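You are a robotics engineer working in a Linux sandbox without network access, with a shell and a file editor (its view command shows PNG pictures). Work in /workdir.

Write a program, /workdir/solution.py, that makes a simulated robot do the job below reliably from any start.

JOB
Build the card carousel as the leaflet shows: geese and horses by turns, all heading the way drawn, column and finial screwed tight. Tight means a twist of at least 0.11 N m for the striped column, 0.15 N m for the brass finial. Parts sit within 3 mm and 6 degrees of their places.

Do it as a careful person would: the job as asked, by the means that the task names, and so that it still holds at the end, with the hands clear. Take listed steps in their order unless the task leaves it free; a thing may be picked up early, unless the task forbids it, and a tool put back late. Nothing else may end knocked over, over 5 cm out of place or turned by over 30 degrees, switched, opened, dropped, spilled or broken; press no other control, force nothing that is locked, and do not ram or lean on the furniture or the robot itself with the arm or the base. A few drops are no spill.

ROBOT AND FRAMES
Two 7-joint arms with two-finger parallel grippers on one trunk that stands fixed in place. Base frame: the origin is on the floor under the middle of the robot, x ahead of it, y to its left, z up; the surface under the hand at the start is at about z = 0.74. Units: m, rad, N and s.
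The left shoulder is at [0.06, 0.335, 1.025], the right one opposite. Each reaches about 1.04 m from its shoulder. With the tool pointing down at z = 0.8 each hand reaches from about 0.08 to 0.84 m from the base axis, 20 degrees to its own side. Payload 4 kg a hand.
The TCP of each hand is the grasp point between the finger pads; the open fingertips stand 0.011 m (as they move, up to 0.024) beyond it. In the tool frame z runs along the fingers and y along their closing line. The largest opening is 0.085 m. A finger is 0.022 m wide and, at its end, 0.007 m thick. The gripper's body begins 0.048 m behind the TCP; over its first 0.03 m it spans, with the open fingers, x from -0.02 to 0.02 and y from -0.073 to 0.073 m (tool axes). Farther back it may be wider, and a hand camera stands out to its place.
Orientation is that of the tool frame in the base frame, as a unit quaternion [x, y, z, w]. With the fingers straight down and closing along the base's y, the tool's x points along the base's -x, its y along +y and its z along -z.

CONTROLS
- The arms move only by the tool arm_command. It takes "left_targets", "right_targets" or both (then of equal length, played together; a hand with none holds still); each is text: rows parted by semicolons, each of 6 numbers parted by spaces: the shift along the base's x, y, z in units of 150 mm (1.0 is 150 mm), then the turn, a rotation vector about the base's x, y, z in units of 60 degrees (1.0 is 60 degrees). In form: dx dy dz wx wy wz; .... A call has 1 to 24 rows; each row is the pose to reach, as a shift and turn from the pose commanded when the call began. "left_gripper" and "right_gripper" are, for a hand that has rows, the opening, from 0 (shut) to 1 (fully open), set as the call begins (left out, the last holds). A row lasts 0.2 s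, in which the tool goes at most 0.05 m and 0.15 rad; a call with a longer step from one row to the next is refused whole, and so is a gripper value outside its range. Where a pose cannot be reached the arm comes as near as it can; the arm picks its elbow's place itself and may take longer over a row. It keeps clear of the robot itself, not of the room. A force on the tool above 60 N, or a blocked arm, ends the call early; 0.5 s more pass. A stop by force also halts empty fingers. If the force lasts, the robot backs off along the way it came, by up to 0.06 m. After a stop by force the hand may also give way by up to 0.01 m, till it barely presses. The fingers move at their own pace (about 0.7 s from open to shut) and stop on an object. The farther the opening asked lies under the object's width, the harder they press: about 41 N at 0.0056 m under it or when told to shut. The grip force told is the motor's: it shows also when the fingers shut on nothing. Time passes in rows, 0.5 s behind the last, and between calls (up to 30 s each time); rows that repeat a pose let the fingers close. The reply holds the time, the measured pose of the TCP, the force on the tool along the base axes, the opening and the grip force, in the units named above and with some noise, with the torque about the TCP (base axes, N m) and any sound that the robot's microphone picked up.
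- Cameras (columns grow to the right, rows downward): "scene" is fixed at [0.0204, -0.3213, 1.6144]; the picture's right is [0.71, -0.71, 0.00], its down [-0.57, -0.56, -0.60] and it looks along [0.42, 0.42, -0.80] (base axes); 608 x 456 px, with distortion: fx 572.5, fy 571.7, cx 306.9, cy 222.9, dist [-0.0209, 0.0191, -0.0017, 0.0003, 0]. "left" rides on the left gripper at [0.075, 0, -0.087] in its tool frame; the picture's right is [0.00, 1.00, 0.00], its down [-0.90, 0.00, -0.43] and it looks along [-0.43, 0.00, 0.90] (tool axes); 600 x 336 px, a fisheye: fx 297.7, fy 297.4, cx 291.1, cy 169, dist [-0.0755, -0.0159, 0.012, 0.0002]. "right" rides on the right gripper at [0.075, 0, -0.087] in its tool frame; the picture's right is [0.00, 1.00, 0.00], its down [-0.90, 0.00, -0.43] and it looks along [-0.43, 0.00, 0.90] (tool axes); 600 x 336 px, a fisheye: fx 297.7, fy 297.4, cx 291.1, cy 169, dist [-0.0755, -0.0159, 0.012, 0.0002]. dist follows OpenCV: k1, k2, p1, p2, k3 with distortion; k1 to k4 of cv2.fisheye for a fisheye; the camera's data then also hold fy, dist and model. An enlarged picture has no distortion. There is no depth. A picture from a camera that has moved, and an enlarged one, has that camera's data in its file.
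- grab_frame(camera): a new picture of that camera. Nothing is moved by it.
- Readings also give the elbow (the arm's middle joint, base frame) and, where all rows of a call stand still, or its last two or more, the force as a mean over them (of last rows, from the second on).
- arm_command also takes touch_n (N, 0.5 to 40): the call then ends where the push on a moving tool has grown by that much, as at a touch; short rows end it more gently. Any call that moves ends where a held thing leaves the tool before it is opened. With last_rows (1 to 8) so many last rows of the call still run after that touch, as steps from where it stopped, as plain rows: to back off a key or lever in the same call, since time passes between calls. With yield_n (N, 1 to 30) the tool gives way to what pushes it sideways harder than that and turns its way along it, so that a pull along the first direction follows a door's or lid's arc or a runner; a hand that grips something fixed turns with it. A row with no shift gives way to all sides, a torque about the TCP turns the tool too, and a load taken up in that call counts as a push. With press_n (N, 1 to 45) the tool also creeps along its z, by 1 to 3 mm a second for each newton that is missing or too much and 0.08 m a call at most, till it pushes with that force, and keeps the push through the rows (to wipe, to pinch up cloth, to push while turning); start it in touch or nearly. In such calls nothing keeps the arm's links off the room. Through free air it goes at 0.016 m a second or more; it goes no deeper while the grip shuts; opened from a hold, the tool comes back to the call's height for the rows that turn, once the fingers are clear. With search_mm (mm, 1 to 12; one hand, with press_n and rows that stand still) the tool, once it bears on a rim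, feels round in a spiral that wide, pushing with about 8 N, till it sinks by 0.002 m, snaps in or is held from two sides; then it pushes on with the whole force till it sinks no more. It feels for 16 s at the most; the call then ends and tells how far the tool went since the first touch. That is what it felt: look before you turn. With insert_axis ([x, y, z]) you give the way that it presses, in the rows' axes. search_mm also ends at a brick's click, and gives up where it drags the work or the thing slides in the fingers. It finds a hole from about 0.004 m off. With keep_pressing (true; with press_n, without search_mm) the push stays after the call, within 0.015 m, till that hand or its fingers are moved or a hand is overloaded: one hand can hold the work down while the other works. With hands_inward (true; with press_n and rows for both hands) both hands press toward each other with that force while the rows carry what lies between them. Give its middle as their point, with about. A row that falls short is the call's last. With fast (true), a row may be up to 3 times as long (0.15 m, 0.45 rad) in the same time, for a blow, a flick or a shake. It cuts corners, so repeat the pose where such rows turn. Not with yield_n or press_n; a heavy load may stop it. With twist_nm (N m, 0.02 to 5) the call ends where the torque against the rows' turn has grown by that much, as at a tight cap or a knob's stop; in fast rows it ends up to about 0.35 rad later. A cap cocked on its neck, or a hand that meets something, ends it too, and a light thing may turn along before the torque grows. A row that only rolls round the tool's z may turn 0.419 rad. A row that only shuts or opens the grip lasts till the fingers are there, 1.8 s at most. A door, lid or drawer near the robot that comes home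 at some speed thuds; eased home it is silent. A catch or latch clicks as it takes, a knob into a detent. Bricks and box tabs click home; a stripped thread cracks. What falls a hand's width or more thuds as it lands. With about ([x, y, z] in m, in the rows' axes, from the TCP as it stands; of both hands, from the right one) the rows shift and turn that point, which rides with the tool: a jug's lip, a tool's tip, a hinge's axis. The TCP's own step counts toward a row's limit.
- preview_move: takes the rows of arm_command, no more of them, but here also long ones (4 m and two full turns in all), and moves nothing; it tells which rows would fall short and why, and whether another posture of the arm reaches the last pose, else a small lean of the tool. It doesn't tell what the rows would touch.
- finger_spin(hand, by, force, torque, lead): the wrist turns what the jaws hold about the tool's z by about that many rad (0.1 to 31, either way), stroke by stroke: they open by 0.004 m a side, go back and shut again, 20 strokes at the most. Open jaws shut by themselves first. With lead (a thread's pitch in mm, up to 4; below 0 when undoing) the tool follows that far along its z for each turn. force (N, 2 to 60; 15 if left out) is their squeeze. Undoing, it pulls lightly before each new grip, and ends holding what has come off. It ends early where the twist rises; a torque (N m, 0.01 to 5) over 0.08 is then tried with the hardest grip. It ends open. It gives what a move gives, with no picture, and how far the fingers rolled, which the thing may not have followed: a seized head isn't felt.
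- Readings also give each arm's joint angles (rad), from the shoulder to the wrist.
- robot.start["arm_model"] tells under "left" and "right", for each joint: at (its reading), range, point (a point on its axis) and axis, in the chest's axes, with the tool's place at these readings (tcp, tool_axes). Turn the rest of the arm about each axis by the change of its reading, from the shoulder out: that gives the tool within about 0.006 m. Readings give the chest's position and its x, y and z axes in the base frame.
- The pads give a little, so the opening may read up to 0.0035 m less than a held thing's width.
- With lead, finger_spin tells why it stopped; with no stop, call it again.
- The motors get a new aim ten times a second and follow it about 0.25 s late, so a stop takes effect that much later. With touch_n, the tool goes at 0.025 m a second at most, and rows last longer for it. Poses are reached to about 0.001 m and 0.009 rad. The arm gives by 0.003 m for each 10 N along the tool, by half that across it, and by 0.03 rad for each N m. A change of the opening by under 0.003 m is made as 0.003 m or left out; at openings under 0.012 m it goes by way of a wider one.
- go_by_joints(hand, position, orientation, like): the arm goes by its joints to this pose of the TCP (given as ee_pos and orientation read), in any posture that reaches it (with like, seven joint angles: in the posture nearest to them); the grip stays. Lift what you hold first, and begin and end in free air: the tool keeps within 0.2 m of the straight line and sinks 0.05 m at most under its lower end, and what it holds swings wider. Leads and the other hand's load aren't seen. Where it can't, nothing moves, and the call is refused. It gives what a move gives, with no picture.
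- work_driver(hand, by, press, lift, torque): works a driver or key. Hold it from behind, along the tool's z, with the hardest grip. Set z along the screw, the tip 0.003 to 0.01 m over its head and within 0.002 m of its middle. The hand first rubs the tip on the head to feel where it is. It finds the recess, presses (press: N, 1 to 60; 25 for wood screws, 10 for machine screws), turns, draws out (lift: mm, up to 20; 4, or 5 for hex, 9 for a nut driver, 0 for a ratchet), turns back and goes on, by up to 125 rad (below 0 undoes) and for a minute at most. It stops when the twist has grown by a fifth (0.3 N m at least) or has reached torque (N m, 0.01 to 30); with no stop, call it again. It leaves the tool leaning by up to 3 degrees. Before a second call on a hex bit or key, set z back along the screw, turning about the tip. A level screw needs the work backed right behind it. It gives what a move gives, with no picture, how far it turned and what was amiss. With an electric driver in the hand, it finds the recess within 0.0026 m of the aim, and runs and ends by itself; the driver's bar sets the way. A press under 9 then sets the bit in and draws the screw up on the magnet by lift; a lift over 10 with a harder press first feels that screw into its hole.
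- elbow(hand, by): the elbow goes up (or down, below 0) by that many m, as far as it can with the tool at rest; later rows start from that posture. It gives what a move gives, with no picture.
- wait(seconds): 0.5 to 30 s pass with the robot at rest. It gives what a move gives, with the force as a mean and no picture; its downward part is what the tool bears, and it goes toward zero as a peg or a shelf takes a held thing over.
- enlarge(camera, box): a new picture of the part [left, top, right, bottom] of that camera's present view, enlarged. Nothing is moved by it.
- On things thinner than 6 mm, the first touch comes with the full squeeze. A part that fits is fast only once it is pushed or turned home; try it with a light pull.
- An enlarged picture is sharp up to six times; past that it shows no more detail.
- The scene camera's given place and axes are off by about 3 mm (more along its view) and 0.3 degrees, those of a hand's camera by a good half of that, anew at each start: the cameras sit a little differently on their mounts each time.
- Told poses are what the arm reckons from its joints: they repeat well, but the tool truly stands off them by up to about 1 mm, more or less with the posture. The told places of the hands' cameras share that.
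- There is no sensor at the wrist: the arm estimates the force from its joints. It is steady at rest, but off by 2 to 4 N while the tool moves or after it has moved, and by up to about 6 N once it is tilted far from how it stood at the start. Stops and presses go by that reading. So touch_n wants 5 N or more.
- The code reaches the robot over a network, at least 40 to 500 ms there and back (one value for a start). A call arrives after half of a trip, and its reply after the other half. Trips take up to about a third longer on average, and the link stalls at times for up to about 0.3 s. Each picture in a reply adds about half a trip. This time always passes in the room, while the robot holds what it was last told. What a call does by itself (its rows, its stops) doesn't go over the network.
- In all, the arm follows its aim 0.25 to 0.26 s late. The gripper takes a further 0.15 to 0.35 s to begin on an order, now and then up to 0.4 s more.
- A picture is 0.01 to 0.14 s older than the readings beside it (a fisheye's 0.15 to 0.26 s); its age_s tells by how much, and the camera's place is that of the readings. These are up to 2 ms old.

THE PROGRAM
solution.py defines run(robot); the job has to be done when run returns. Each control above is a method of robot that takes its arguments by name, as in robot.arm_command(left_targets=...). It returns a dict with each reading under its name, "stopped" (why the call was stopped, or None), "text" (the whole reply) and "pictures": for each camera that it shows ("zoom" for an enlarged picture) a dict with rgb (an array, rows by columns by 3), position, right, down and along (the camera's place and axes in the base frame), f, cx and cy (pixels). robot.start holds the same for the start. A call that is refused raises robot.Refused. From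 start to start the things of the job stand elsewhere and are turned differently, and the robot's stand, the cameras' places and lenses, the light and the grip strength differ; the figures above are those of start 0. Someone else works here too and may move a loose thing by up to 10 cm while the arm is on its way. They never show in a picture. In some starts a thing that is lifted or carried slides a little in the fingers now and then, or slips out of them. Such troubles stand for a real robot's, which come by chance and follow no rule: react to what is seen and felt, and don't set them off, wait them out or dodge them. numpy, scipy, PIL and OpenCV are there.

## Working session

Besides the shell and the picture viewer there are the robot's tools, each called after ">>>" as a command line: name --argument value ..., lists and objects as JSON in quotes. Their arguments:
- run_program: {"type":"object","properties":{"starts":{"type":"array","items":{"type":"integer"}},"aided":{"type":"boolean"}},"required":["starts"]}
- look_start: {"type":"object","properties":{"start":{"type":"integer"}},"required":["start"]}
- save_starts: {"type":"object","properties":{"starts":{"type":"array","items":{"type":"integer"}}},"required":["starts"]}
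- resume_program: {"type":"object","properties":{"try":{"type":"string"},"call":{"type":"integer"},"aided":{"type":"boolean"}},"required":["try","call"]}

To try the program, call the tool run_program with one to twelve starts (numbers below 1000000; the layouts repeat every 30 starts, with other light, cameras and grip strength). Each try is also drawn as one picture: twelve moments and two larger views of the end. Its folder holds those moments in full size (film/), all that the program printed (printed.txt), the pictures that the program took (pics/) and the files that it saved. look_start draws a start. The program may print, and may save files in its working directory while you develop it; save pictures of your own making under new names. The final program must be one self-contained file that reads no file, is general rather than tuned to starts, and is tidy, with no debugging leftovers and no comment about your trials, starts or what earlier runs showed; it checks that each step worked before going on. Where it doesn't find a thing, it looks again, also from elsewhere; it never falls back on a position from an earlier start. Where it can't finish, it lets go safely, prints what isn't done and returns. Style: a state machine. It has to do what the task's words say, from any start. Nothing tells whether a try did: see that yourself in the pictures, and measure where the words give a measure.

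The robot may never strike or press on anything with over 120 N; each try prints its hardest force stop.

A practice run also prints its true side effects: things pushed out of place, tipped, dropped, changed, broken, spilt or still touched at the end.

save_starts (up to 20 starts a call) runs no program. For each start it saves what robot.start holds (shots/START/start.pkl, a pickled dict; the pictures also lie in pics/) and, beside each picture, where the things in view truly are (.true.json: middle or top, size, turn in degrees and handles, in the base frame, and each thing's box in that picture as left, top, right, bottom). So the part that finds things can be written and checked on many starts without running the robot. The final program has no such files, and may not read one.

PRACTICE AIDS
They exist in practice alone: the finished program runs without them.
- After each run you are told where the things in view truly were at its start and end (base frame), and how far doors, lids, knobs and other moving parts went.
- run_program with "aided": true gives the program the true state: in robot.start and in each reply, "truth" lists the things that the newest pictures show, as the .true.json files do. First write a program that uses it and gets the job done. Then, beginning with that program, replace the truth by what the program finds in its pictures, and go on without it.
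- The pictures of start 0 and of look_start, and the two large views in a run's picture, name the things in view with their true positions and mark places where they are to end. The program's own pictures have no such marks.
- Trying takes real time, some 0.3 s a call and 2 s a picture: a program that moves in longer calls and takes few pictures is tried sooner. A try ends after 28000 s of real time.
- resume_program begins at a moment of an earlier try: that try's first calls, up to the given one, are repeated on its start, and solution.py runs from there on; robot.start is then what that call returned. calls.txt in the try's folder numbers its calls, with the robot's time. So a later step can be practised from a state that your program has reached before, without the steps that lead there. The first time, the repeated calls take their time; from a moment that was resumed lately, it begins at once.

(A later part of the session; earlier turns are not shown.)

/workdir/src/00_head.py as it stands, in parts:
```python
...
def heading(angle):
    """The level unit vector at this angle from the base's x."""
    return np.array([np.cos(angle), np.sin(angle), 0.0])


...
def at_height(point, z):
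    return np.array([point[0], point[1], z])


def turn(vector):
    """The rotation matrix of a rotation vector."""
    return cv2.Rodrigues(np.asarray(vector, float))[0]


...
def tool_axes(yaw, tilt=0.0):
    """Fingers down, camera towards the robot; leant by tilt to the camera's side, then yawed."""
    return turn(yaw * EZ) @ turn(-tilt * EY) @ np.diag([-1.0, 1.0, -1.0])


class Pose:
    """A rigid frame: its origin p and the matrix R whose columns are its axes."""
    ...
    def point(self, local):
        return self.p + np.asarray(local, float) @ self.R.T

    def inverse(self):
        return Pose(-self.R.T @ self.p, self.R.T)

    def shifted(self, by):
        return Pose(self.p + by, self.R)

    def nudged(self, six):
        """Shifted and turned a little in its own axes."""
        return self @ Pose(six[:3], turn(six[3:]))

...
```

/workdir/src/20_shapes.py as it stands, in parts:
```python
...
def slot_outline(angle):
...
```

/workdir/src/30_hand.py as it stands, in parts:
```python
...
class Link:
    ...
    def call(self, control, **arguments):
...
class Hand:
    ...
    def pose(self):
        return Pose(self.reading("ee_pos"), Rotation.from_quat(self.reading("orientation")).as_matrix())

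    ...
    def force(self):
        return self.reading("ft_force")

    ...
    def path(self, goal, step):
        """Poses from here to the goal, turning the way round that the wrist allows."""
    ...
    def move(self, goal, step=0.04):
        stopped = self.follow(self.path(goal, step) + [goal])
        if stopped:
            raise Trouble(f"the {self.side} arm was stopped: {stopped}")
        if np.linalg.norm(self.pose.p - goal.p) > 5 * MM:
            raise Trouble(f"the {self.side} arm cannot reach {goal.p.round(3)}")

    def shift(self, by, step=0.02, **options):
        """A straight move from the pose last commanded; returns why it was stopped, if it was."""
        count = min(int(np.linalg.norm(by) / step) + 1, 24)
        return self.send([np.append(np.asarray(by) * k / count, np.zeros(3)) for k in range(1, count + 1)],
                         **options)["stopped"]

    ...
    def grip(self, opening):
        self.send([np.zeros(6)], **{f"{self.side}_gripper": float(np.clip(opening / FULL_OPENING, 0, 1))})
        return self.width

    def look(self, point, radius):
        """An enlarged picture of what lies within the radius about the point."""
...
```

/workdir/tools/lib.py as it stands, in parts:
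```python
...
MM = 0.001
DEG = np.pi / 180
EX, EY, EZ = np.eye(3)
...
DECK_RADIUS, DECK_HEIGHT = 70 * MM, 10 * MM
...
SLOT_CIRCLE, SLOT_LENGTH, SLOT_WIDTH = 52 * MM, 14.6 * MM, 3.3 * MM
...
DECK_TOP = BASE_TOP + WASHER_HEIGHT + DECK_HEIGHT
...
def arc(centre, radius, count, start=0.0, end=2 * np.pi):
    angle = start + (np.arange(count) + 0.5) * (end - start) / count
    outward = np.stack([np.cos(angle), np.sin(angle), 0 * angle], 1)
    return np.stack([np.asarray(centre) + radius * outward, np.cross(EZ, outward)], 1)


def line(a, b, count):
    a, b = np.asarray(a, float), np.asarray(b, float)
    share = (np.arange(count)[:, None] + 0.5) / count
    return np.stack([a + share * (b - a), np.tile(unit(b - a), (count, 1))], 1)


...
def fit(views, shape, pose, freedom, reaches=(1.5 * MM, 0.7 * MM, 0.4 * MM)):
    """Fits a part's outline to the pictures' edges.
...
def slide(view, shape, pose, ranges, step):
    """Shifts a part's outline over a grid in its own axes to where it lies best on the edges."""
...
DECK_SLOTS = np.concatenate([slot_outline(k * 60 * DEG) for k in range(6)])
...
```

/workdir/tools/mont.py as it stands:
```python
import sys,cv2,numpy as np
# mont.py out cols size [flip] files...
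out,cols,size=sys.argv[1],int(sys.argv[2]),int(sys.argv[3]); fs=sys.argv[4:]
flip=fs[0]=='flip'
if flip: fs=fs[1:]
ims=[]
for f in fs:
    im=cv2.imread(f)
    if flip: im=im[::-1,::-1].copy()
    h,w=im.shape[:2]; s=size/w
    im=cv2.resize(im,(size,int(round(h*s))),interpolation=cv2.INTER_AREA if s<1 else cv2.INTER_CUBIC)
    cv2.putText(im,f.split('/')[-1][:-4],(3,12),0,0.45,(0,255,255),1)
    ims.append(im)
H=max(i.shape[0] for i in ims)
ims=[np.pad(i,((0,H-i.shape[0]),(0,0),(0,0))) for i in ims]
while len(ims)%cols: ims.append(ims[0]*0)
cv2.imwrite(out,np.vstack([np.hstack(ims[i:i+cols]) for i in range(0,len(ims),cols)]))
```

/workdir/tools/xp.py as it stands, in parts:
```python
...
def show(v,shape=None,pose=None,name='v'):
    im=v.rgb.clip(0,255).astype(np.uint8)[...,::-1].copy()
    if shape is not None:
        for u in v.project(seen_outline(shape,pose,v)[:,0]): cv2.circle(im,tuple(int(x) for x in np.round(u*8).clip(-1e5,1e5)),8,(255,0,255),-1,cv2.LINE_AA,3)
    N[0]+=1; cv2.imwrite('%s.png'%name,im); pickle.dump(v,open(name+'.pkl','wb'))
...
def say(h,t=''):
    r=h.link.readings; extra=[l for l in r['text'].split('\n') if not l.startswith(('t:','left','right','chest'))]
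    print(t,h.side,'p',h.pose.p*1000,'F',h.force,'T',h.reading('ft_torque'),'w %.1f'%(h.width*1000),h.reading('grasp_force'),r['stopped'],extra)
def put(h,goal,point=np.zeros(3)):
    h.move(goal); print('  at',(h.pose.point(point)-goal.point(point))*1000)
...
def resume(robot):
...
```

```bash
cd /workdir && head -c 6000 runs/011_start13/printed.txt; tail -60 runs/011_start13/calls.txt | cut -c1-200 | head -30
```

```text
col [506.46  14.44 830.  ] 0.7874491803520332 0.8125
  at [-0.86  0.16 -0.11]
grip left p [505.8  14.6 838.8] F [ 0.1 -1.  -0.5] T [ 0.07  0.   -0.1 ] w 29.9 19.3 None []
  at [-0.28 -0.53  0.1 ]
 left p [ 466.  -119.9  905.9] F [-0.2 -1.5  1.1] T [0.33 0.11 0.03] w 29.9 20.0 None []
foot [ 466.67 -121.46  803.1 ]
TOUCH left p [ 466.3 -120.6  892.9] F [-0.4 -0.6  0.5] T [ 0.19 -0.05  0.07] w 29.9 19.7 stopped in row 2 (left hand): the force on the tool changed by as much as was asked; the commanded pose now lies on the row's line, as far along as the tool got ["stopped in row 2 (left hand): the force on the tool changed by as much as was asked; the commanded pose now lies on the row's line, as far along as the tool got"]
spin left p [ 465.7 -120.1  892.3] F [-0.4  0.8  0.5] T [-0.17 -0.01  0.01] w 44.7 0.1 None ['fingers rolled: 7.994', 'strokes: 5']
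deck [ 465.29 -121.05  783.  ] -12.999999999999998
spin left p [ 465.5 -120.   892.1] F [-0.5  0.   0.6] T [ 0.06  0.03 -0.04] w 44.7 0.0 None ['fingers rolled: 7.994', 'strokes: 4']
deck [ 465.03 -122.    783.  ] -14.0
spin left p [ 465.1 -119.8  891.9] F [-0.6 -1.   0.4] T [ 0.19 -0.14  0.05] w 44.7 0.0 it turns too hard, or the strokes slip, at about 0.19 N m ['fingers rolled: 3.124', 'strokes: 3', 'stopped: it turns too hard, or the strokes slip, at about 0.19 N m']
deck [ 464.25 -120.39  783.  ] 29.000000000000004
0 yaw 17.0  left p [ 465.6 -119.6  891.3] F [-4.9  5.6 14.5] T [0.19 0.04 0.06] w 29.6 19.7 None []
1 yaw 13.6  left p [ 465.7 -119.7  890.9] F [-3.5  4.6 15. ] T [0.11 0.03 0.08] w 29.6 19.7 None []
2 yaw 10.1  left p [ 465.8 -119.7  890.4] F [-2.9  3.4 14.6] T [0.06 0.04 0.1 ] w 29.6 19.9 None []
3 yaw 6.8  left p [ 465.9 -120.   889.6] F [-3.6  2.9 15.1] T [ 0.24 -0.1   0.15] w 29.9 20.0 None []
4 yaw 3.2  left p [ 466.1 -120.2  888.7] F [-3.6  3.1 15.3] T [ 0.15 -0.12  0.16] w 29.9 19.9 None []
5 yaw -0.2  left p [ 466.1 -120.2  888.2] F [-3.9  3.9 15. ] T [ 0.18 -0.15  0.17] w 29.9 19.8 None []
6 yaw -3.7  left p [ 466.5 -120.3  887.3] F [-2.4  2.2 14.3] T [ 0.17 -0.09  0.19] w 29.9 19.8 None []
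7 yaw -7.1  left p [ 466.8 -120.1  886.8] F [-1.4  2.8 16. ] T [0.16 0.03 0.3 ] w 29.6 19.7 None []
8 yaw -10.3  left p [ 466.4 -120.5  886.5] F [-1.5  3.2 14.9] T [0.21 0.08 0.35] w 29.3 20.1 None []
9 yaw -13.4  left p [ 466.7 -120.4  885.6] F [-1.5  2.3 14.3] T [0.17 0.04 0.39] w 29.6 20.1 None []
10 yaw -17.4  left p [ 467.1 -120.6  884.7] F [-1.7  3.3 14.7] T [0.11 0.12 0.17] w 29.9 20.3 None []
11 yaw -20.6  left p [ 466.9 -120.9  884. ] F [-2.7  2.7 15.3] T [ 0.15 -0.05  0.24] w 29.9 19.7 None []
12 yaw -24.2  left p [ 467.1 -121.   883.3] F [-2.3  1.5 14.9] T [ 0.2  -0.21  0.23] w 29.9 19.8 None []
13 yaw -27.4  left p [ 467.  -121.   882.8] F [-2.   1.  14.3] T [ 0.28 -0.19  0.42] w 29.6 19.6 None []
14 yaw -30.7  left p [ 467.  -121.   882.8] F [ 0.1  1.3 14.8] T [0.17 0.16 0.44] w 29.6 20.4 None []
15 yaw -34.0  left p [ 466.9 -121.2  882.5] F [ 0.2  1.  14.7] T [0.13 0.26 0.49] w 29.6 19.6 None []
16 yaw -37.4  left p [ 466.9 -121.3  882.5] F [-0.9  2.  15.6] T [0.09 0.05 0.51] w 29.6 19.9 None []
17 yaw -40.9  left p [ 467.2 -121.7  882.5] F [-1.4  1.5 13.4] T [-0.23 -0.13  0.51] w 29.9 19.8 None []
18 yaw -44.4  left p [ 467.6 -121.7  882.8] F [-1.1  2.9 15. ] T [-0.2  -0.02  0.43] w 29.9 19.9 None []
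19 yaw -47.6  left p [ 467.7 -121.9  882.8] F [-0.8 -0.1 14.1] T [-0.15 -0.03  0.47] w 29.9 20.0 None []
20 yaw -51.4  left p [ 467.6 -122.   882.8] F [-2.3  1.6 16.3] T [-0.08 -0.09  0.43] w 29.6 19.7 None []
21 yaw -54.9  left p [ 467.6 -121.9  882.8] F [-2.6  0.5 15.7] T [ 0.26 -0.13  0.38] w 29.6 19.5 None []
22 yaw -58.2  left p [ 467.6 -121.9  882.9] F [-3.   0.5 15.3] T [ 0.32 -0.26  0.41] w 29.6 20.1 None []
23 yaw -61.3  left p [ 467.6 -122.1  882.9] F [-0.8  0.  15.3] T [0.09 0.01 0.57] w 29.6 19.9 None []
24 yaw -65.1  left p [ 467.5 -122.2  882.8] F [-1.2  0.2 15.2] T [-0.02 -0.11  0.49] w 29.9 19.8 None []
25 yaw -68.5  left p [ 467.2 -122.3  882.9] F [-0.6 -1.4 14.8] T [0.16 0.06 0.39] w 29.9 19.7 None []
26 yaw -72.2  left p [ 467.1 -122.2  882.9] F [-1.1  1.  15.4] T [0.15 0.11 0.45] w 29.9 20.2 None []
27 yaw -75.3  left p [ 467.1 -122.2  882.9] F [-0.2  0.7 14.6] T [0.19 0.17 0.44] w 29.6 19.9 None []
28 yaw -78.7  left p [ 467.  -122.3  882.9] F [-1.   0.8 16.1] T [0.23 0.22 0.45] w 29.6 19.4 None []
29 yaw -81.9  left p [ 467.  -122.5  882.9] F [ 0.   1.5 15.9] T [0.03 0.2  0.47] w 29.6 20.0 None []
30 yaw -85.5  left p [ 467.  -122.6  882.9] F [ 0.1  0.1 15.3] T [-0.08  0.33  0.52] w 29.6 19.8 None []
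31 yaw -89.0  left p [ 466.9 -122.4  882.9] F [ 0.9  0.3 15. ] T [0.11 0.29 0.42] w 29.9 20.1 None []
32 yaw -92.7  left p [ 466.9 -122.5  882.9] F [-0.8 -0.1 15.5] T [-0.03  0.02  0.44] w 29.9 19.8 None []
33 yaw -96.2  left p [ 466.8 -122.3  882.9] F [-0.3  0.6 15.1] T [-0.09  0.02  0.45] w 29.9 19.6 None []
34 yaw -99.4  left p [ 466.8 -122.4  882.9] F [-1.6  0.5 15.4] T [-0.07 -0.16  0.36] w 29.6 20.1 None []
35 yaw -102.9  left p [ 466.8 -122.5  882.9] F [-1.2  0.  15.2] T [-0.07  0.07  0.35] w 29.3 20.0 None []
36 yaw -106.3  left p [ 466.7 -122.5  882.9] F [-2.5  0.4 15.4] T [-0.14 -0.13  0.43] w 29.6 19.9 None []
37 yaw -109.7  left p [ 466.6 -122.6  882.8] F [-2.2  0.  14.6] T [ 0.1  -0.18  0.48] w 29.6 19.4 None []
38 yaw -113.3  left p [ 466.6 -122.6  882.8] F [-2.5  0.6 15.4] T [ 0.05 -0.3   0.44] w 29.9 19.6 None []
39 yaw -116.9  left p [ 466.6 -122.4  882.8] F [-1.7 -0.6 14.8] T [ 0.22 -0.23  0.29] w 29.9 19.4 None []
53 103.9 s arm_command
54 105.9 s arm_command
55 107.8 s arm_command
56 108.0 s enlarge
57 109.9 s arm_command
58 110.1 s enlarge
59 111.8 s arm_command
60 113.2 s arm_command
61 114.9 s arm_command
62 116.6 s arm_command
63 118.3 s arm_command
64 164.7 s finger_spin
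65 165.0 s enlarge
66 201.8 s finger_spin
67 202.1 s enlarge
68 230.7 s finger_spin
69 231.0 s enlarge
70 235.8 s arm_command
71 237.8 s arm_command
72 239.6 s arm_command
73 241.3 s arm_command
74 243.0 s arm_command
75 244.8 s arm_command
76 246.7 s arm_command
77 248.4 s arm_command
78 250.2 s arm_command
79 251.9 s arm_command
80 253.6 s arm_command
81 255.4 s arm_command
82 257.1 s arm_command
```

View /workdir/runs/011_start13/film.png

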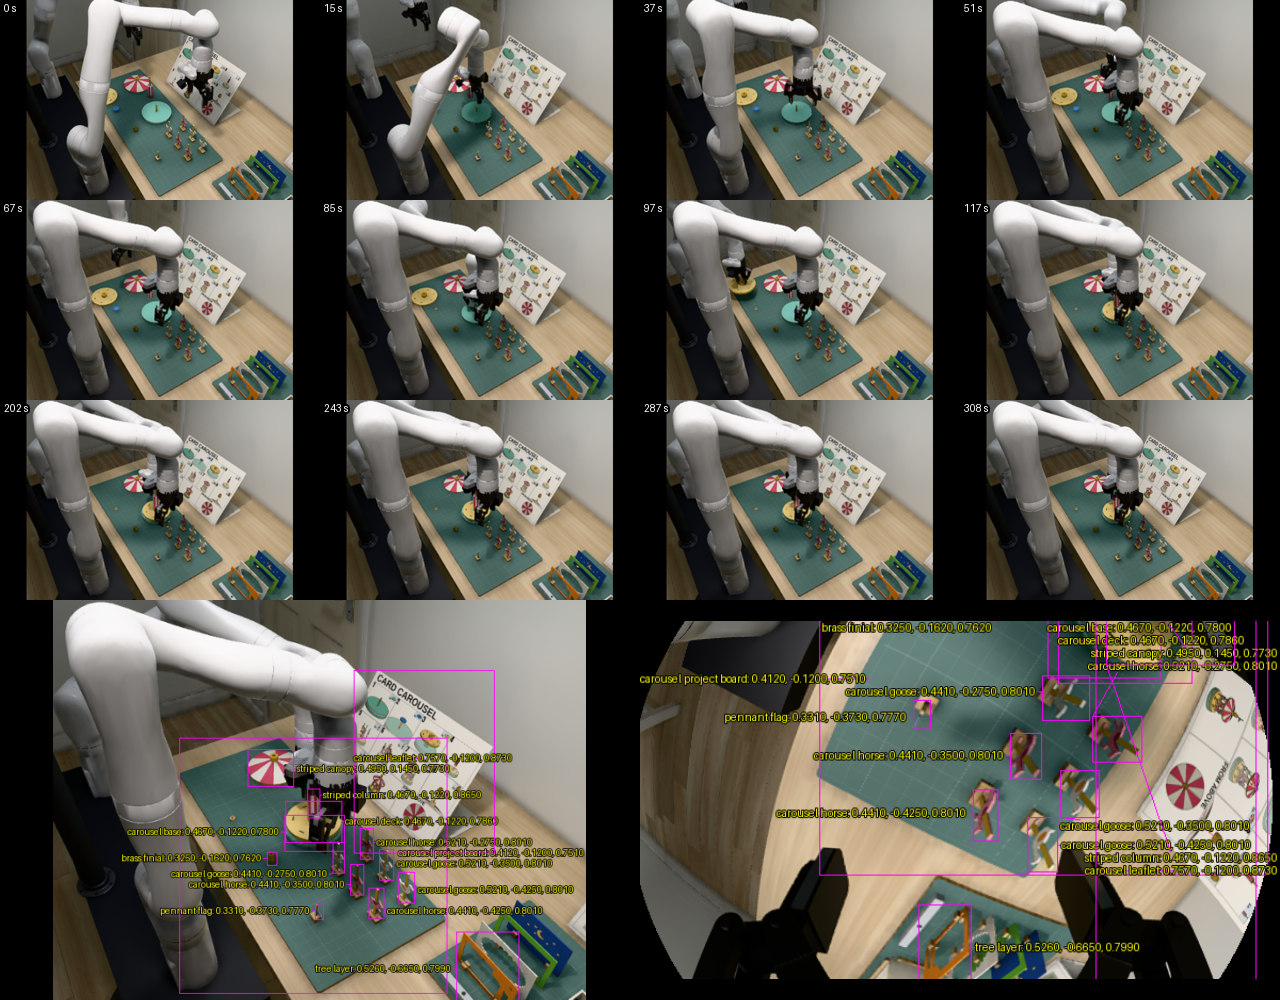

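```bash
cd /workdir
cat > solution.py <<'E'
import sys; sys.path.insert(0,'/workdir/tools')
from xp import *
def run(robot):
    link,L,R,out=resume(robot); T=out['T']; B=out['right'][0]
    print(T['goose'],T['horse'])
    L.shift(0.12*EZ); L.move(Pose([0.40,0.25,1.0],tool_axes(60*DEG)))
    G=T['goose'][0]; top=at_height(G,0.852)
    A=tool_axes(-90*DEG,30*DEG)
    R.move(Pose(top+0.10*EZ,A)); R.grip(0.03)
    R.move(Pose(top+0.04*EZ,A)); show(R.look(top-0.04*EZ,0.07),None,None,'a')
    R.move(Pose(top+0.04*EZ-0.06*EX,tool_axes(-30*DEG,45*DEG))); show(R.look(top-0.05*EZ,0.06),None,None,'b')
    R.move(Pose(top+0.04*EZ,A))
    put(R,Pose(top-0.008*EZ,A)); show(R.look(top-0.06*EZ,0.06),None,None,'c')
    R.grip(0); say(R,'grip'); show(R.look(top-0.06*EZ,0.06),None,None,'d')
    for k in range(8):
        R.shift(0.002*EZ); say(R)
    R.shift(0.05*EZ); say(R)
    tab=R.pose.p-0.09*EZ
    show(R.look(tab,0.03),None,None,'e')
    goal=Pose([0.36,-0.05,0.98],tool_axes(-180*DEG,30*DEG))
    R.move(goal.shifted(-0.1*EY)); tab=R.pose.p-0.09*EZ
    L.move(Pose(tab+[0,0.12,0.0],tool_axes(-90*DEG,60*DEG)))
    show(L.look(tab,0.02),None,None,'f'); show(L.look(tab+0.04*EZ,0.06),None,None,'g')
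E
```

```text
(no output)
```

>>> resume_program --try "011_start13" --call 69

```text
start 13: the program ran to its end; ended at 275 s after 28 calls; force stops 0; side effects: cr goose0 is still touched; picture: runs/012_start13/film.png
truly, at the start (base frame, m): carousel base middle [0.467, -0.12, 0.78], turned -90.0 degrees; plastic washer middle [0.302, 0.016, 0.759], turned -90.0 degrees; carousel deck middle [0.289, 0.139, 0.762], turned -161.0 degrees; carousel goose middle [0.441, -0.275, 0.801], turned -90.0 degrees; carousel horse middle [0.441, -0.35, 0.801], turned -90.0 degrees; carousel goose middle [0.521, -0.425, 0.801], turned -90.0 degrees; carousel horse middle [0.521, -0.275, 0.801], turned -90.0 degrees; carousel goose middle [0.521, -0.35, 0.801], turned -90.0 degrees; carousel horse middle [0.441, -0.425, 0.801], turned -90.0 degrees; striped canopy middle [0.495, 0.145, 0.773], turned -90.0 degrees; pennant flag middle [0.331, -0.372, 0.777], turned -90.0 degrees; striped column middle [0.507, 0.015, 0.814], turned -90.0 degrees; brass finial middle [0.325, -0.162, 0.762], turned 128.0 degrees; carousel project board middle [0.412, -0.12, 0.751], turned -90.0 degrees; carousel leaflet middle [0.757, -0.12, 0.873], turned -88.0 degrees; scalloped mount middle [0.573, -0.665, 0.799], turned -90.0 degrees
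truly, at the end (base frame, m): carousel base middle [0.465, -0.119, 0.78], turned -110.0 degrees; carousel deck middle [0.465, -0.12, 0.786], turned 180.0 degrees; carousel goose middle [0.359, -0.151, 0.936], turned -180.0 degrees; carousel horse middle [0.441, -0.35, 0.801], turned -90.0 degrees; carousel goose middle [0.521, -0.425, 0.801], turned -90.0 degrees; carousel horse middle [0.521, -0.275, 0.801], turned -90.0 degrees; carousel goose middle [0.521, -0.35, 0.801], turned -90.0 degrees; carousel horse middle [0.441, -0.425, 0.801], turned -90.0 degrees; striped canopy middle [0.495, 0.145, 0.773], turned -90.0 degrees; pennant flag middle [0.331, -0.372, 0.777], turned -90.0 degrees; striped column middle [0.465, -0.119, 0.866], turned -107.0 degrees; brass finial middle [0.325, -0.162, 0.762], turned 128.0 degrees; carousel project board middle [0.412, -0.12, 0.751], turned -90.0 degrees; carousel leaflet middle [0.757, -0.12, 0.873], turned -88.0 degrees
[array([ 0.44, -0.28,  0.8 ]), array([ 0.52, -0.42,  0.8 ]), array([ 0.52, -0.35,  0.8 ])] [array([ 0.44, -0.35,  0.8 ]), array([ 0.52, -0.28,  0.8 ]), array([ 0.44, -0.42,  0.8 ])]
  at [0.  0.3 0.6]
grip right p [ 441.4 -274.6  844.9] F [3.1 1.6 0.4] T [-0.3  -0.05 -0.03] w 2.9 14.5 None []
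 right p [ 441.5 -274.6  846.8] F [3.1 0.1 0.7] T [ 0.    0.   -0.06] w 2.9 15.1 None []
 right p [ 441.5 -274.4  848.2] F [ 2.2  0.4 -1.2] T [-0.25 -0.03 -0.05] w 2.9 14.5 None []
 right p [ 441.5 -274.9  850.8] F [2.8 2.1 0.5] T [-0.33  0.02 -0.11] w 2.9 14.6 None []
 right p [ 441.2 -274.3  851.7] F [ 3.3  1.5 -2.2] T [-0.41  0.14 -0.16] w 2.9 15.6 None []
 right p [ 441.2 -274.4  854.4] F [ 1.5  1.6 -1.4] T [-0.39  0.19 -0.16] w 2.9 15.3 None []
 right p [ 440.7 -274.5  856.7] F [1.  0.7 0.4] T [-0.1   0.11 -0.15] w 2.9 15.1 None []
 right p [ 441.  -274.3  858.5] F [0.6 0.9 1.1] T [-0.13  0.07 -0.1 ] w 2.9 15.0 None []
 right p [ 441.1 -274.3  860.5] F [1.2 1.2 1.4] T [-0.17  0.14 -0.04] w 2.9 15.2 None []
 right p [ 440.8 -274.2  911.1] F [1.  1.2 0.2] T [-0.15  0.   -0.11] w 2.9 15.3 None []
```

```bash
cd /workdir && python3 tools/mont.py out/m.png 3 600 runs/012_start13/{a,b,c,e,f,g}.png
```

```text
(no output)
```

View /workdir/out/m.png

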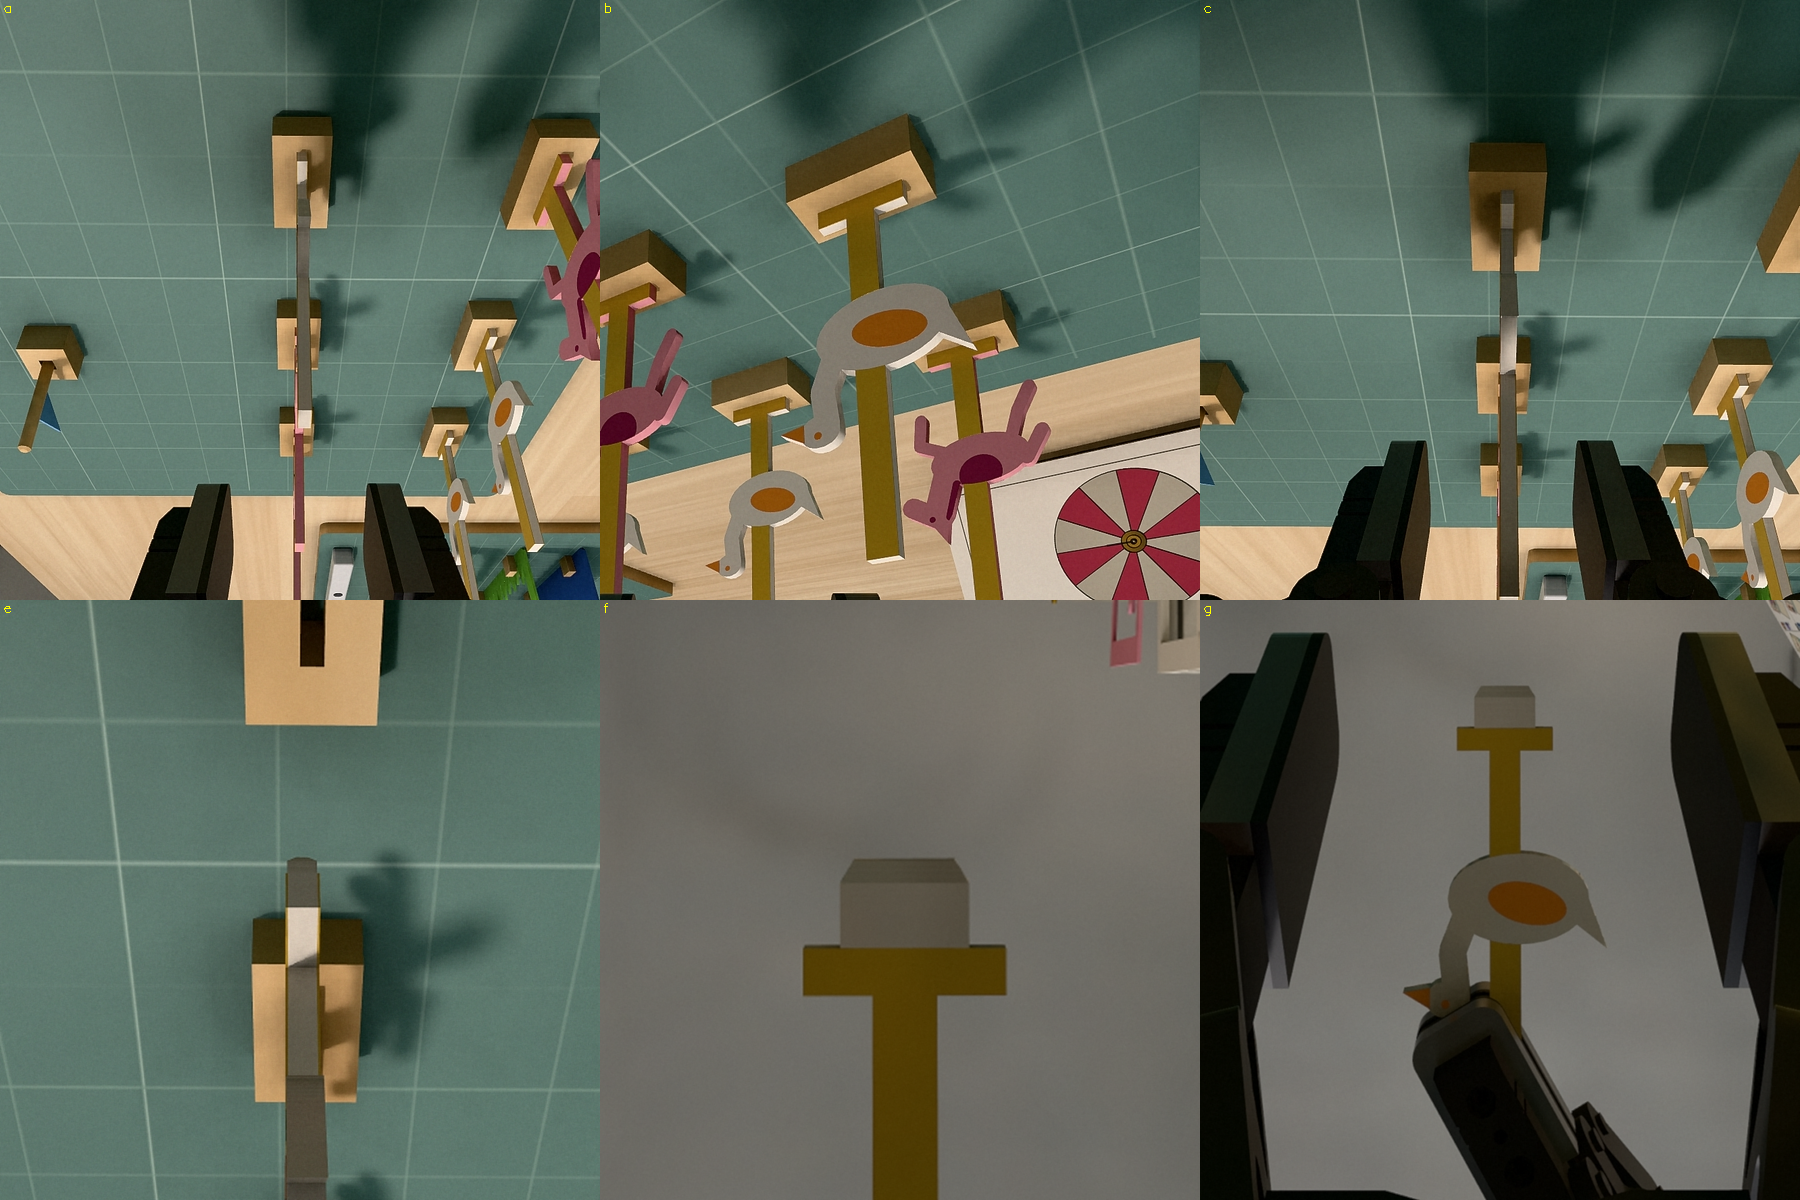

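```bash
cd /workdir && python3 -c "
import cv2,numpy as np
e=cv2.imread('runs/012_start13/e.png')[240:340,250:350]; f=cv2.imread('runs/012_start13/f.png')[230:430,200:410]
e=cv2.resize(e,(800,800),interpolation=cv2.INTER_CUBIC); f=cv2.resize(f,(840,800),interpolation=cv2.INTER_CUBIC)
cv2.imwrite('out/m.png',np.hstack([e,(f*1.8).clip(0,255).astype(np.uint8)]))"; tail -32 runs/012_start13/calls.txt
```

```text
66 201.8 s finger_spin
67 202.1 s enlarge
68 230.7 s finger_spin
69 231.0 s enlarge
70 233.3 s arm_command
71 236.2 s arm_command
72 239.0 s arm_command
73 240.6 s arm_command
74 241.9 s arm_command
75 242.2 s enlarge
76 246.1 s arm_command
77 246.3 s enlarge
78 249.4 s arm_command
79 250.7 s arm_command
80 251.0 s enlarge
81 252.7 s arm_command
82 253.0 s enlarge
83 254.1 s arm_command
84 255.1 s arm_command
85 256.0 s arm_command
86 256.9 s arm_command
87 257.9 s arm_command
88 258.8 s arm_command
89 259.8 s arm_command
90 260.8 s arm_command
91 262.1 s arm_command
92 262.4 s enlarge
93 266.1 s arm_command
94 271.7 s arm_command
95 274.4 s arm_command
96 274.6 s enlarge
97 275.0 s enlarge
```

View /workdir/out/m.png

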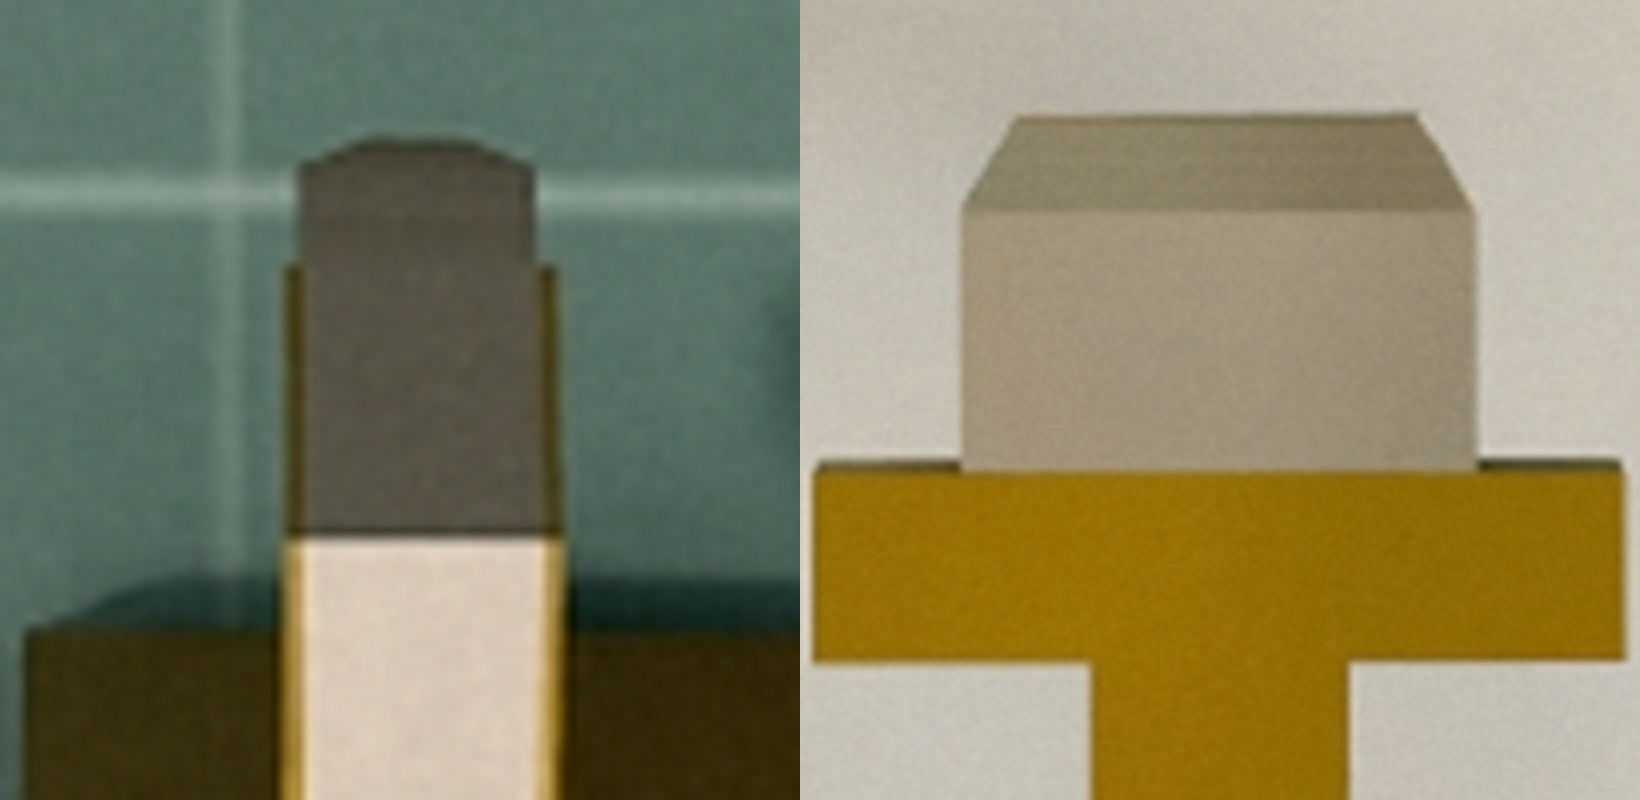

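```bash
cd /workdir
python3 -c "
import pickle,numpy as np
np.set_printoptions(precision=3,suppress=True)
s=pickle.load(open('shots/0/start.pkl','rb'))
for side in ('left','right'):
    m=s['arm_model'][side]
    print(m)
"
python3 - <<'E'
import sys; sys.path.insert(0,'/workdir/tools')
from xp import *
out=pickle.load(open('/workdir/out/cal.pkl','rb'))
print(out['T']['goose'][0]*1000,out['T']['horse'][0]*1000, out['right'][0]*1000, out['left'][0]*1000)
v=pickle.load(open('/workdir/runs/012_start13/b.pkl','rb'))
# pixels on the -x face
def on_x(px,x):
    ray=v.camera.R@np.append((np.array(px)-v.middle)/v.f,1); return (v.eye+ray*(x-v.eye[0])/ray[0])*1000
x=out['T']['goose'][0][0]-0.0017
for n,px in dict(poletopL=(267,557),poletopR=(299,553),TL=(218,216),TR=(305,181),TLtop=(221,229),beak=(182,435),tail=(376,347)).items(): print(n,on_x(px,x))
E
```

```text
{'at': [-0.08831, 0.34435, -0.42569, 1.43798, 0.14155, 1.38789, 2.80108], 'range': [[-3.05433, 3.05433], [-2.19911, 2.19911], [-3.05433, 3.05433], [0.03491, 2.53073], [-3.05433, 3.05433], [-2.04204, 2.04204], [-3.05433, 3.05433]], 'point': [[0.06, 0.33, -0.1284], [0.0595, 0.3354, 0.0], [0.1297, 0.348, 0.198], [0.1985, 0.3482, 0.3969], [0.3898, 0.2737, 0.3603], [0.4879, 0.2387, 0.3412], [0.4881, 0.2384, 0.1738]], 'axis': [[0.0, 0.0, -1.0], [-0.0883, 0.9961, 0.0], [0.3363, 0.0298, 0.9413], [0.3068, 0.9415, -0.1394], [0.9271, -0.3287, -0.18], [0.3341, 0.9426, -0.0006], [0.0015, -0.0012, -1.0]], 'slides': [False, False, False, False, False, False, False], 'tcp': [0.4884, 0.2382, 0.0317], 'tool_axes': [[-1.0, 0.0, -0.0015], [0.0, 1.0, -0.0012], [0.0015, -0.0012, -1.0]]}
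{'at': [-0.0267, 0.53006, -0.64787, 1.31982, 0.31521, 1.3933, 2.53265], 'range': [[-3.05433, 3.05433], [-2.19911, 2.19911], [-3.05433, 3.05433], [0.03491, 2.53073], [-3.05433, 3.05433], [-2.04204, 2.04204], [-3.05433, 3.05433]], 'point': [[0.06, -0.33, -0.1284], [0.0599, -0.3354, 0.0], [0.166, -0.3446, 0.1815], [0.2691, -0.3423, 0.365], [0.4342, -0.2197, 0.3302], [0.5196, -0.1599, 0.3115], [0.5196, -0.1597, 0.1441]], 'axis': [[0.0, 0.0, 1.0], [0.0267, 0.9996, 0.0], [-0.5053, 0.0135, -0.8628], [-0.4992, 0.811, 0.305], [-0.8073, -0.5632, 0.1762], [-0.5721, 0.8202, -0.0001], [-0.0004, -0.0001, 1.0]], 'slides': [False, False, False, False, False, False, False], 'tcp': [0.5197, -0.1597, 0.002], 'tool_axes': [[-1.0, -0.0001, -0.0004], [-0.0001, 1.0, 0.0001], [0.0004, 0.0001, -1.0]]}
[ 441. -275.  801.] [ 441. -350.  801.] [ 467.9  -119.35  769.1 ] [ 466.49 -120.3   769.09]
poletopL [ 439.3  -276.87  851.25]
poletopR [ 439.3  -269.98  851.53]
TL [ 439.3  -284.51  762.19]
TR [ 439.3  -261.95  762.35]
TLtop [ 439.3  -283.86  766.39]
beak [ 439.3  -296.    818.87]
tail [ 439.3  -250.3   810.56]
```

```bash
cd /workdir && cat > solution.py <<'E'
import sys; sys.path.insert(0,'/workdir/tools')
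from xp import *
def tab_shape(eye):
    # origin: middle of the T-bar's underside; x heading, y thickness
    s=np.sign(eye[0]); o=[]
    for y in (-1,1):
        o.append(line((s*7*MM,y*1.5*MM,-7*MM),(s*7*MM,y*1.5*MM,-5*MM),3))
        o.append(line((s*11*MM,y*1.7*MM,0),(s*11*MM,y*1.7*MM,5*MM),5))
        o.append(line((s*11*MM,y*1.7*MM,5*MM),(s*4*MM,y*1.7*MM,5*MM),5))
        o.append(line((s*3.5*MM,y*1.7*MM,6*MM),(s*3.5*MM,y*1.7*MM,20*MM),6))
    o.append(line((s*5.5*MM,-.5*MM,-9.6*MM),(s*5.5*MM,.5*MM,-9.6*MM),3))
    o.append(line((s*11*MM,-1.2*MM,5*MM),(s*11*MM,1.2*MM,5*MM),4))
    o.append(line((s*3.5*MM,-1.2*MM,5*MM),(s*3.5*MM,1.2*MM,5*MM),4))
    return np.concatenate(o)
def mounted_deck(eye):
    return np.concatenate([arc((0,0,0),DECK_RADIUS,60),DECK_SLOTS])
def run(robot):
    link,L,R,out=resume(robot); T=out['T']; B=out['right'][0]
    r=link.call('preview_move',right_targets='0 0 0 0 0 1; 0 0 0 0 0 2; 0 0 0 0 0 3'); print({k:v for k,v in r.items()})
    A=tool_axes(-90*DEG,30*DEG)
    held=Pose([0.4414,-0.2746,0.8449],A).inverse()@Pose([0.4419,-0.2734,0.762],turn(-90*DEG*EZ))
    D=Pose(at_height(B,DECK_TOP)+[-.002,0,0],turn(30*DEG*EZ))
    def slot(D,a): return D@Pose(SLOT_CIRCLE*heading(a),turn((a+90*DEG)*EZ))
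    S=slot(D,180*DEG)
    R.move((S@held.inverse()).shifted(0.06*EZ)); R.move((S@held.inverse()).shifted(0.035*EZ))
    v=R.look(D.p,0.08)
    D,s=max((slide(v,mounted_deck,D.nudged([0,0,0,0,0,a*DEG]),(4*MM,4*MM,0),MM) for a in range(-10,10,1)),key=lambda r:r[1])
    D,q=fit([v],mounted_deck,D,[2*MM,2*MM,0,0,0,2*DEG]); print('deck',D.p*1000,D.yaw/DEG,s,q); show(v,mounted_deck,D,'a')
    S=slot(D,180*DEG)
    v=R.look(S.p+0.015*EZ,0.03); F0=R.pose@held
    F,s=slide(v,tab_shape,F0,(4*MM,3*MM,0),0.25*MM); F,q=fit([v],tab_shape,F,[2*MM,MM,0.3*MM,0,0,DEG]); print('tab',(F0.inverse()@F).p*1000,s,q); show(v,tab_shape,F,'b')
    S2,q=fit([v],lambda e:slot_outline(0),Pose(S.p,S.R@turn(-90*DEG*EZ))@Pose(-SLOT_CIRCLE*EX),[MM,MM,0,0,0,0]); print('slot',(S2.point(SLOT_CIRCLE*EX)-S.p)*1000,q)
    held=R.pose.inverse()@F
    G=(S@held.inverse())
    put(R,G.shifted(0.012*EZ),held.p); show(R.look(S.p,0.025),tab_shape,R.pose@held,'c')
    for k in range(16):
        R.shift(-0.001*EZ); print((S.inverse()@R.pose@held).p*1000,end=' '); say(R)
        if R.force[2]>20: break
    show(R.look(S.p,0.025),tab_shape,R.pose@held,'d')
    for k in range(4):
        R.shift(0.001*EZ); print((S.inverse()@R.pose@held).p*1000,end=' '); say(R)
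E
```

```text
(no output)
```

>>> resume_program --try "012_start13" --call 92

```text
start 13: the program ran to its end; ended at 288 s after 28 calls; force stops 0; side effects: cr goose0 is still touched; picture: runs/013_start13/film.png
truly, at the start (base frame, m): carousel base middle [0.467, -0.12, 0.78], turned -90.0 degrees; plastic washer middle [0.302, 0.016, 0.759], turned -90.0 degrees; carousel deck middle [0.289, 0.139, 0.762], turned -161.0 degrees; carousel goose middle [0.441, -0.275, 0.801], turned -90.0 degrees; carousel horse middle [0.441, -0.35, 0.801], turned -90.0 degrees; carousel goose middle [0.521, -0.425, 0.801], turned -90.0 degrees; carousel horse middle [0.521, -0.275, 0.801], turned -90.0 degrees; carousel goose middle [0.521, -0.35, 0.801], turned -90.0 degrees; carousel horse middle [0.441, -0.425, 0.801], turned -90.0 degrees; striped canopy middle [0.495, 0.145, 0.773], turned -90.0 degrees; pennant flag middle [0.331, -0.372, 0.777], turned -90.0 degrees; striped column middle [0.507, 0.015, 0.814], turned -90.0 degrees; brass finial middle [0.325, -0.162, 0.762], turned 128.0 degrees; carousel project board middle [0.412, -0.12, 0.751], turned -90.0 degrees; carousel leaflet middle [0.757, -0.12, 0.873], turned -88.0 degrees; scalloped mount middle [0.573, -0.665, 0.799], turned -90.0 degrees
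truly, at the end (base frame, m): carousel base middle [0.465, -0.119, 0.78], turned -110.0 degrees; carousel deck middle [0.465, -0.119, 0.786], turned 170.0 degrees; carousel goose middle [0.418, -0.141, 0.83], turned -62.0 degrees; carousel horse middle [0.441, -0.35, 0.801], turned -90.0 degrees; carousel goose middle [0.521, -0.425, 0.801], turned -90.0 degrees; carousel horse middle [0.521, -0.275, 0.801], turned -90.0 degrees; carousel goose middle [0.521, -0.35, 0.801], turned -90.0 degrees; carousel horse middle [0.441, -0.425, 0.801], turned -90.0 degrees; striped canopy middle [0.495, 0.145, 0.773], turned -90.0 degrees; pennant flag middle [0.331, -0.372, 0.777], turned -90.0 degrees; striped column middle [0.465, -0.119, 0.865], turned -107.0 degrees; brass finial middle [0.325, -0.162, 0.762], turned 128.0 degrees; carousel project board middle [0.412, -0.119, 0.751], turned -90.0 degrees; carousel leaflet middle [0.757, -0.12, 0.873], turned -88.0 degrees
he shoulder); short by 0.001 m and 0.297 rad; another posture of the arm reaches the last pose)', 'pictures': {}}
deck [ 465.16 -119.66  783.  ] 29.259505475837763 0.7032193083073013 0.373015873015873
tab [ 3.73 -0.27 -2.1 ] 0.7126274653423623 0.7959183673469388
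slot [0.76 0.26 0.  ] 1.0
  at [-0.09  0.31 -0.8 ]
[-0.41  0.12 10.9 ]  right p [ 418.  -142.6  878.9] F [2.9 0.9 4.2] T [ 0.1   0.32 -0.26] w 2.9 15.2 None []
[-0.54  0.08 10.8 ]  right p [ 417.9 -142.5  878.8] F [2.9 0.9 5.2] T [ 0.08  0.32 -0.27] w 2.9 15.0 None []
[-0.63  0.13 10.8 ]  right p [ 417.9 -142.4  878.8] F [2.6 0.6 6.4] T [ 0.07  0.32 -0.24] w 2.9 14.9 None []
[-0.6   0.02 10.6 ]  right p [ 417.7 -142.6  878.6] F [1.6 0.4 8.4] T [ 0.16  0.16 -0.13] w 2.9 15.1 None []
[-0.77  0.25 10.4 ]  right p [ 417.9 -142.2  878.4] F [ 0.8  0.8 10.7] T [-0.03  0.17 -0.15] w 2.9 15.1 None []
[ 0.32  0.55 10.3 ]  right p [ 418.7 -143.   878.3] F [-1.2  0.7 11. ] T [-0.19 -0.09 -0.03] w 2.9 14.8 None []
[ 0.3   0.91 10.2 ]  right p [ 419.  -142.8  878.2] F [-1.4 -0.1 11.5] T [-0.1  -0.08  0.  ] w 2.9 14.6 None []
[0.72 0.85 9.92]  right p [ 418.9 -142.9  877.9] F [ 0.6 -0.5 13.8] T [-0.18  0.08 -0.11] w 2.9 15.6 None []
[1.11 1.01 9.21]  right p [ 419.2 -143.3  877.2] F [ 1.2 -0.5 16.3] T [-0.16  0.19 -0.15] w 2.9 15.5 None []
[1.22 1.38 8.22]  right p [ 419.4 -143.1  876.2] F [ 1.2 -0.8 17.3] T [-0.21  0.19 -0.15] w 2.9 15.5 None []
[1.17 1.3  7.72]  right p [ 419.3 -143.1  875.7] F [ 1.4 -0.6 16.5] T [-0.17  0.19 -0.14] w 2.9 15.5 None []
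[1.8  1.4  6.72]  right p [ 419.7 -143.6  874.7] F [ 1.6 -1.4 18.8] T [-0.04  0.24 -0.11] w 2.9 15.0 None []
[1.34 1.2  3.72]  right p [ 419.3 -143.3  871.7] F [ 3.   0.2 12.8] T [-0.14  0.31 -0.17] w 2.9 15.7 None []
[0.84 1.44 3.51]  right p [ 419.3 -143.   871.5] F [ 3.7 -0.4 15.3] T [ 0.07  0.36 -0.19] w 2.9 15.3 None []
[1.5  1.23 3.22]  right p [ 419.3 -143.6  871.2] F [ 3.8 -0.8 16.6] T [-0.02  0.28 -0.19] w 2.9 14.9 None []
[1.59 1.31 2.92]  right p [ 419.5 -143.5  870.9] F [ 3.7 -1.9 19. ] T [-0.05  0.31 -0.15] w 2.9 15.0 None []
[1.44 1.3  2.72]  right p [ 419.4 -143.4  870.7] F [ 3.8 -1.2 15.5] T [ 0.1   0.24 -0.15] w 2.9 14.7 None []
[0.99 1.64 2.61]  right p [ 419.5 -143.2  870.6] F [ 3.7  0.2 12.9] T [-0.03  0.17 -0.16] w 2.9 15.1 None []
[0.97 1.56 2.51]  right p [ 419.7 -143.   870.5] F [ 2.6 -0.3 10.8] T [ 0.03  0.11 -0.09] w 2.9 15.3 None []
[0.74 1.29 2.7 ]  right p [ 419.3 -143.1  870.7] F [3.2 0.3 8.9] T [ 0.15  0.1  -0.05] w 2.9 15.1 None []
```

```bash
cd /workdir && head -1 runs/013_start13/printed.txt; python3 tools/mont.py out/m.png 2 600 runs/013_start13/{a,b,c,d}.png
```

```text
{'stopped': None, 'text': 'right hand would fall short: row 3 (row 3: joint 6, 7 at its end (1 is at the shoulder); short by 0.001 m and 0.297 rad; another posture of the arm reaches the last pose)', 'right hand would fall short': 'row 3 (row 3: joint 6, 7 at its end (1 is at the shoulder); short by 0.001 m and 0.297 rad; another posture of the arm reaches the last pose)', 'pictures': {}}
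```

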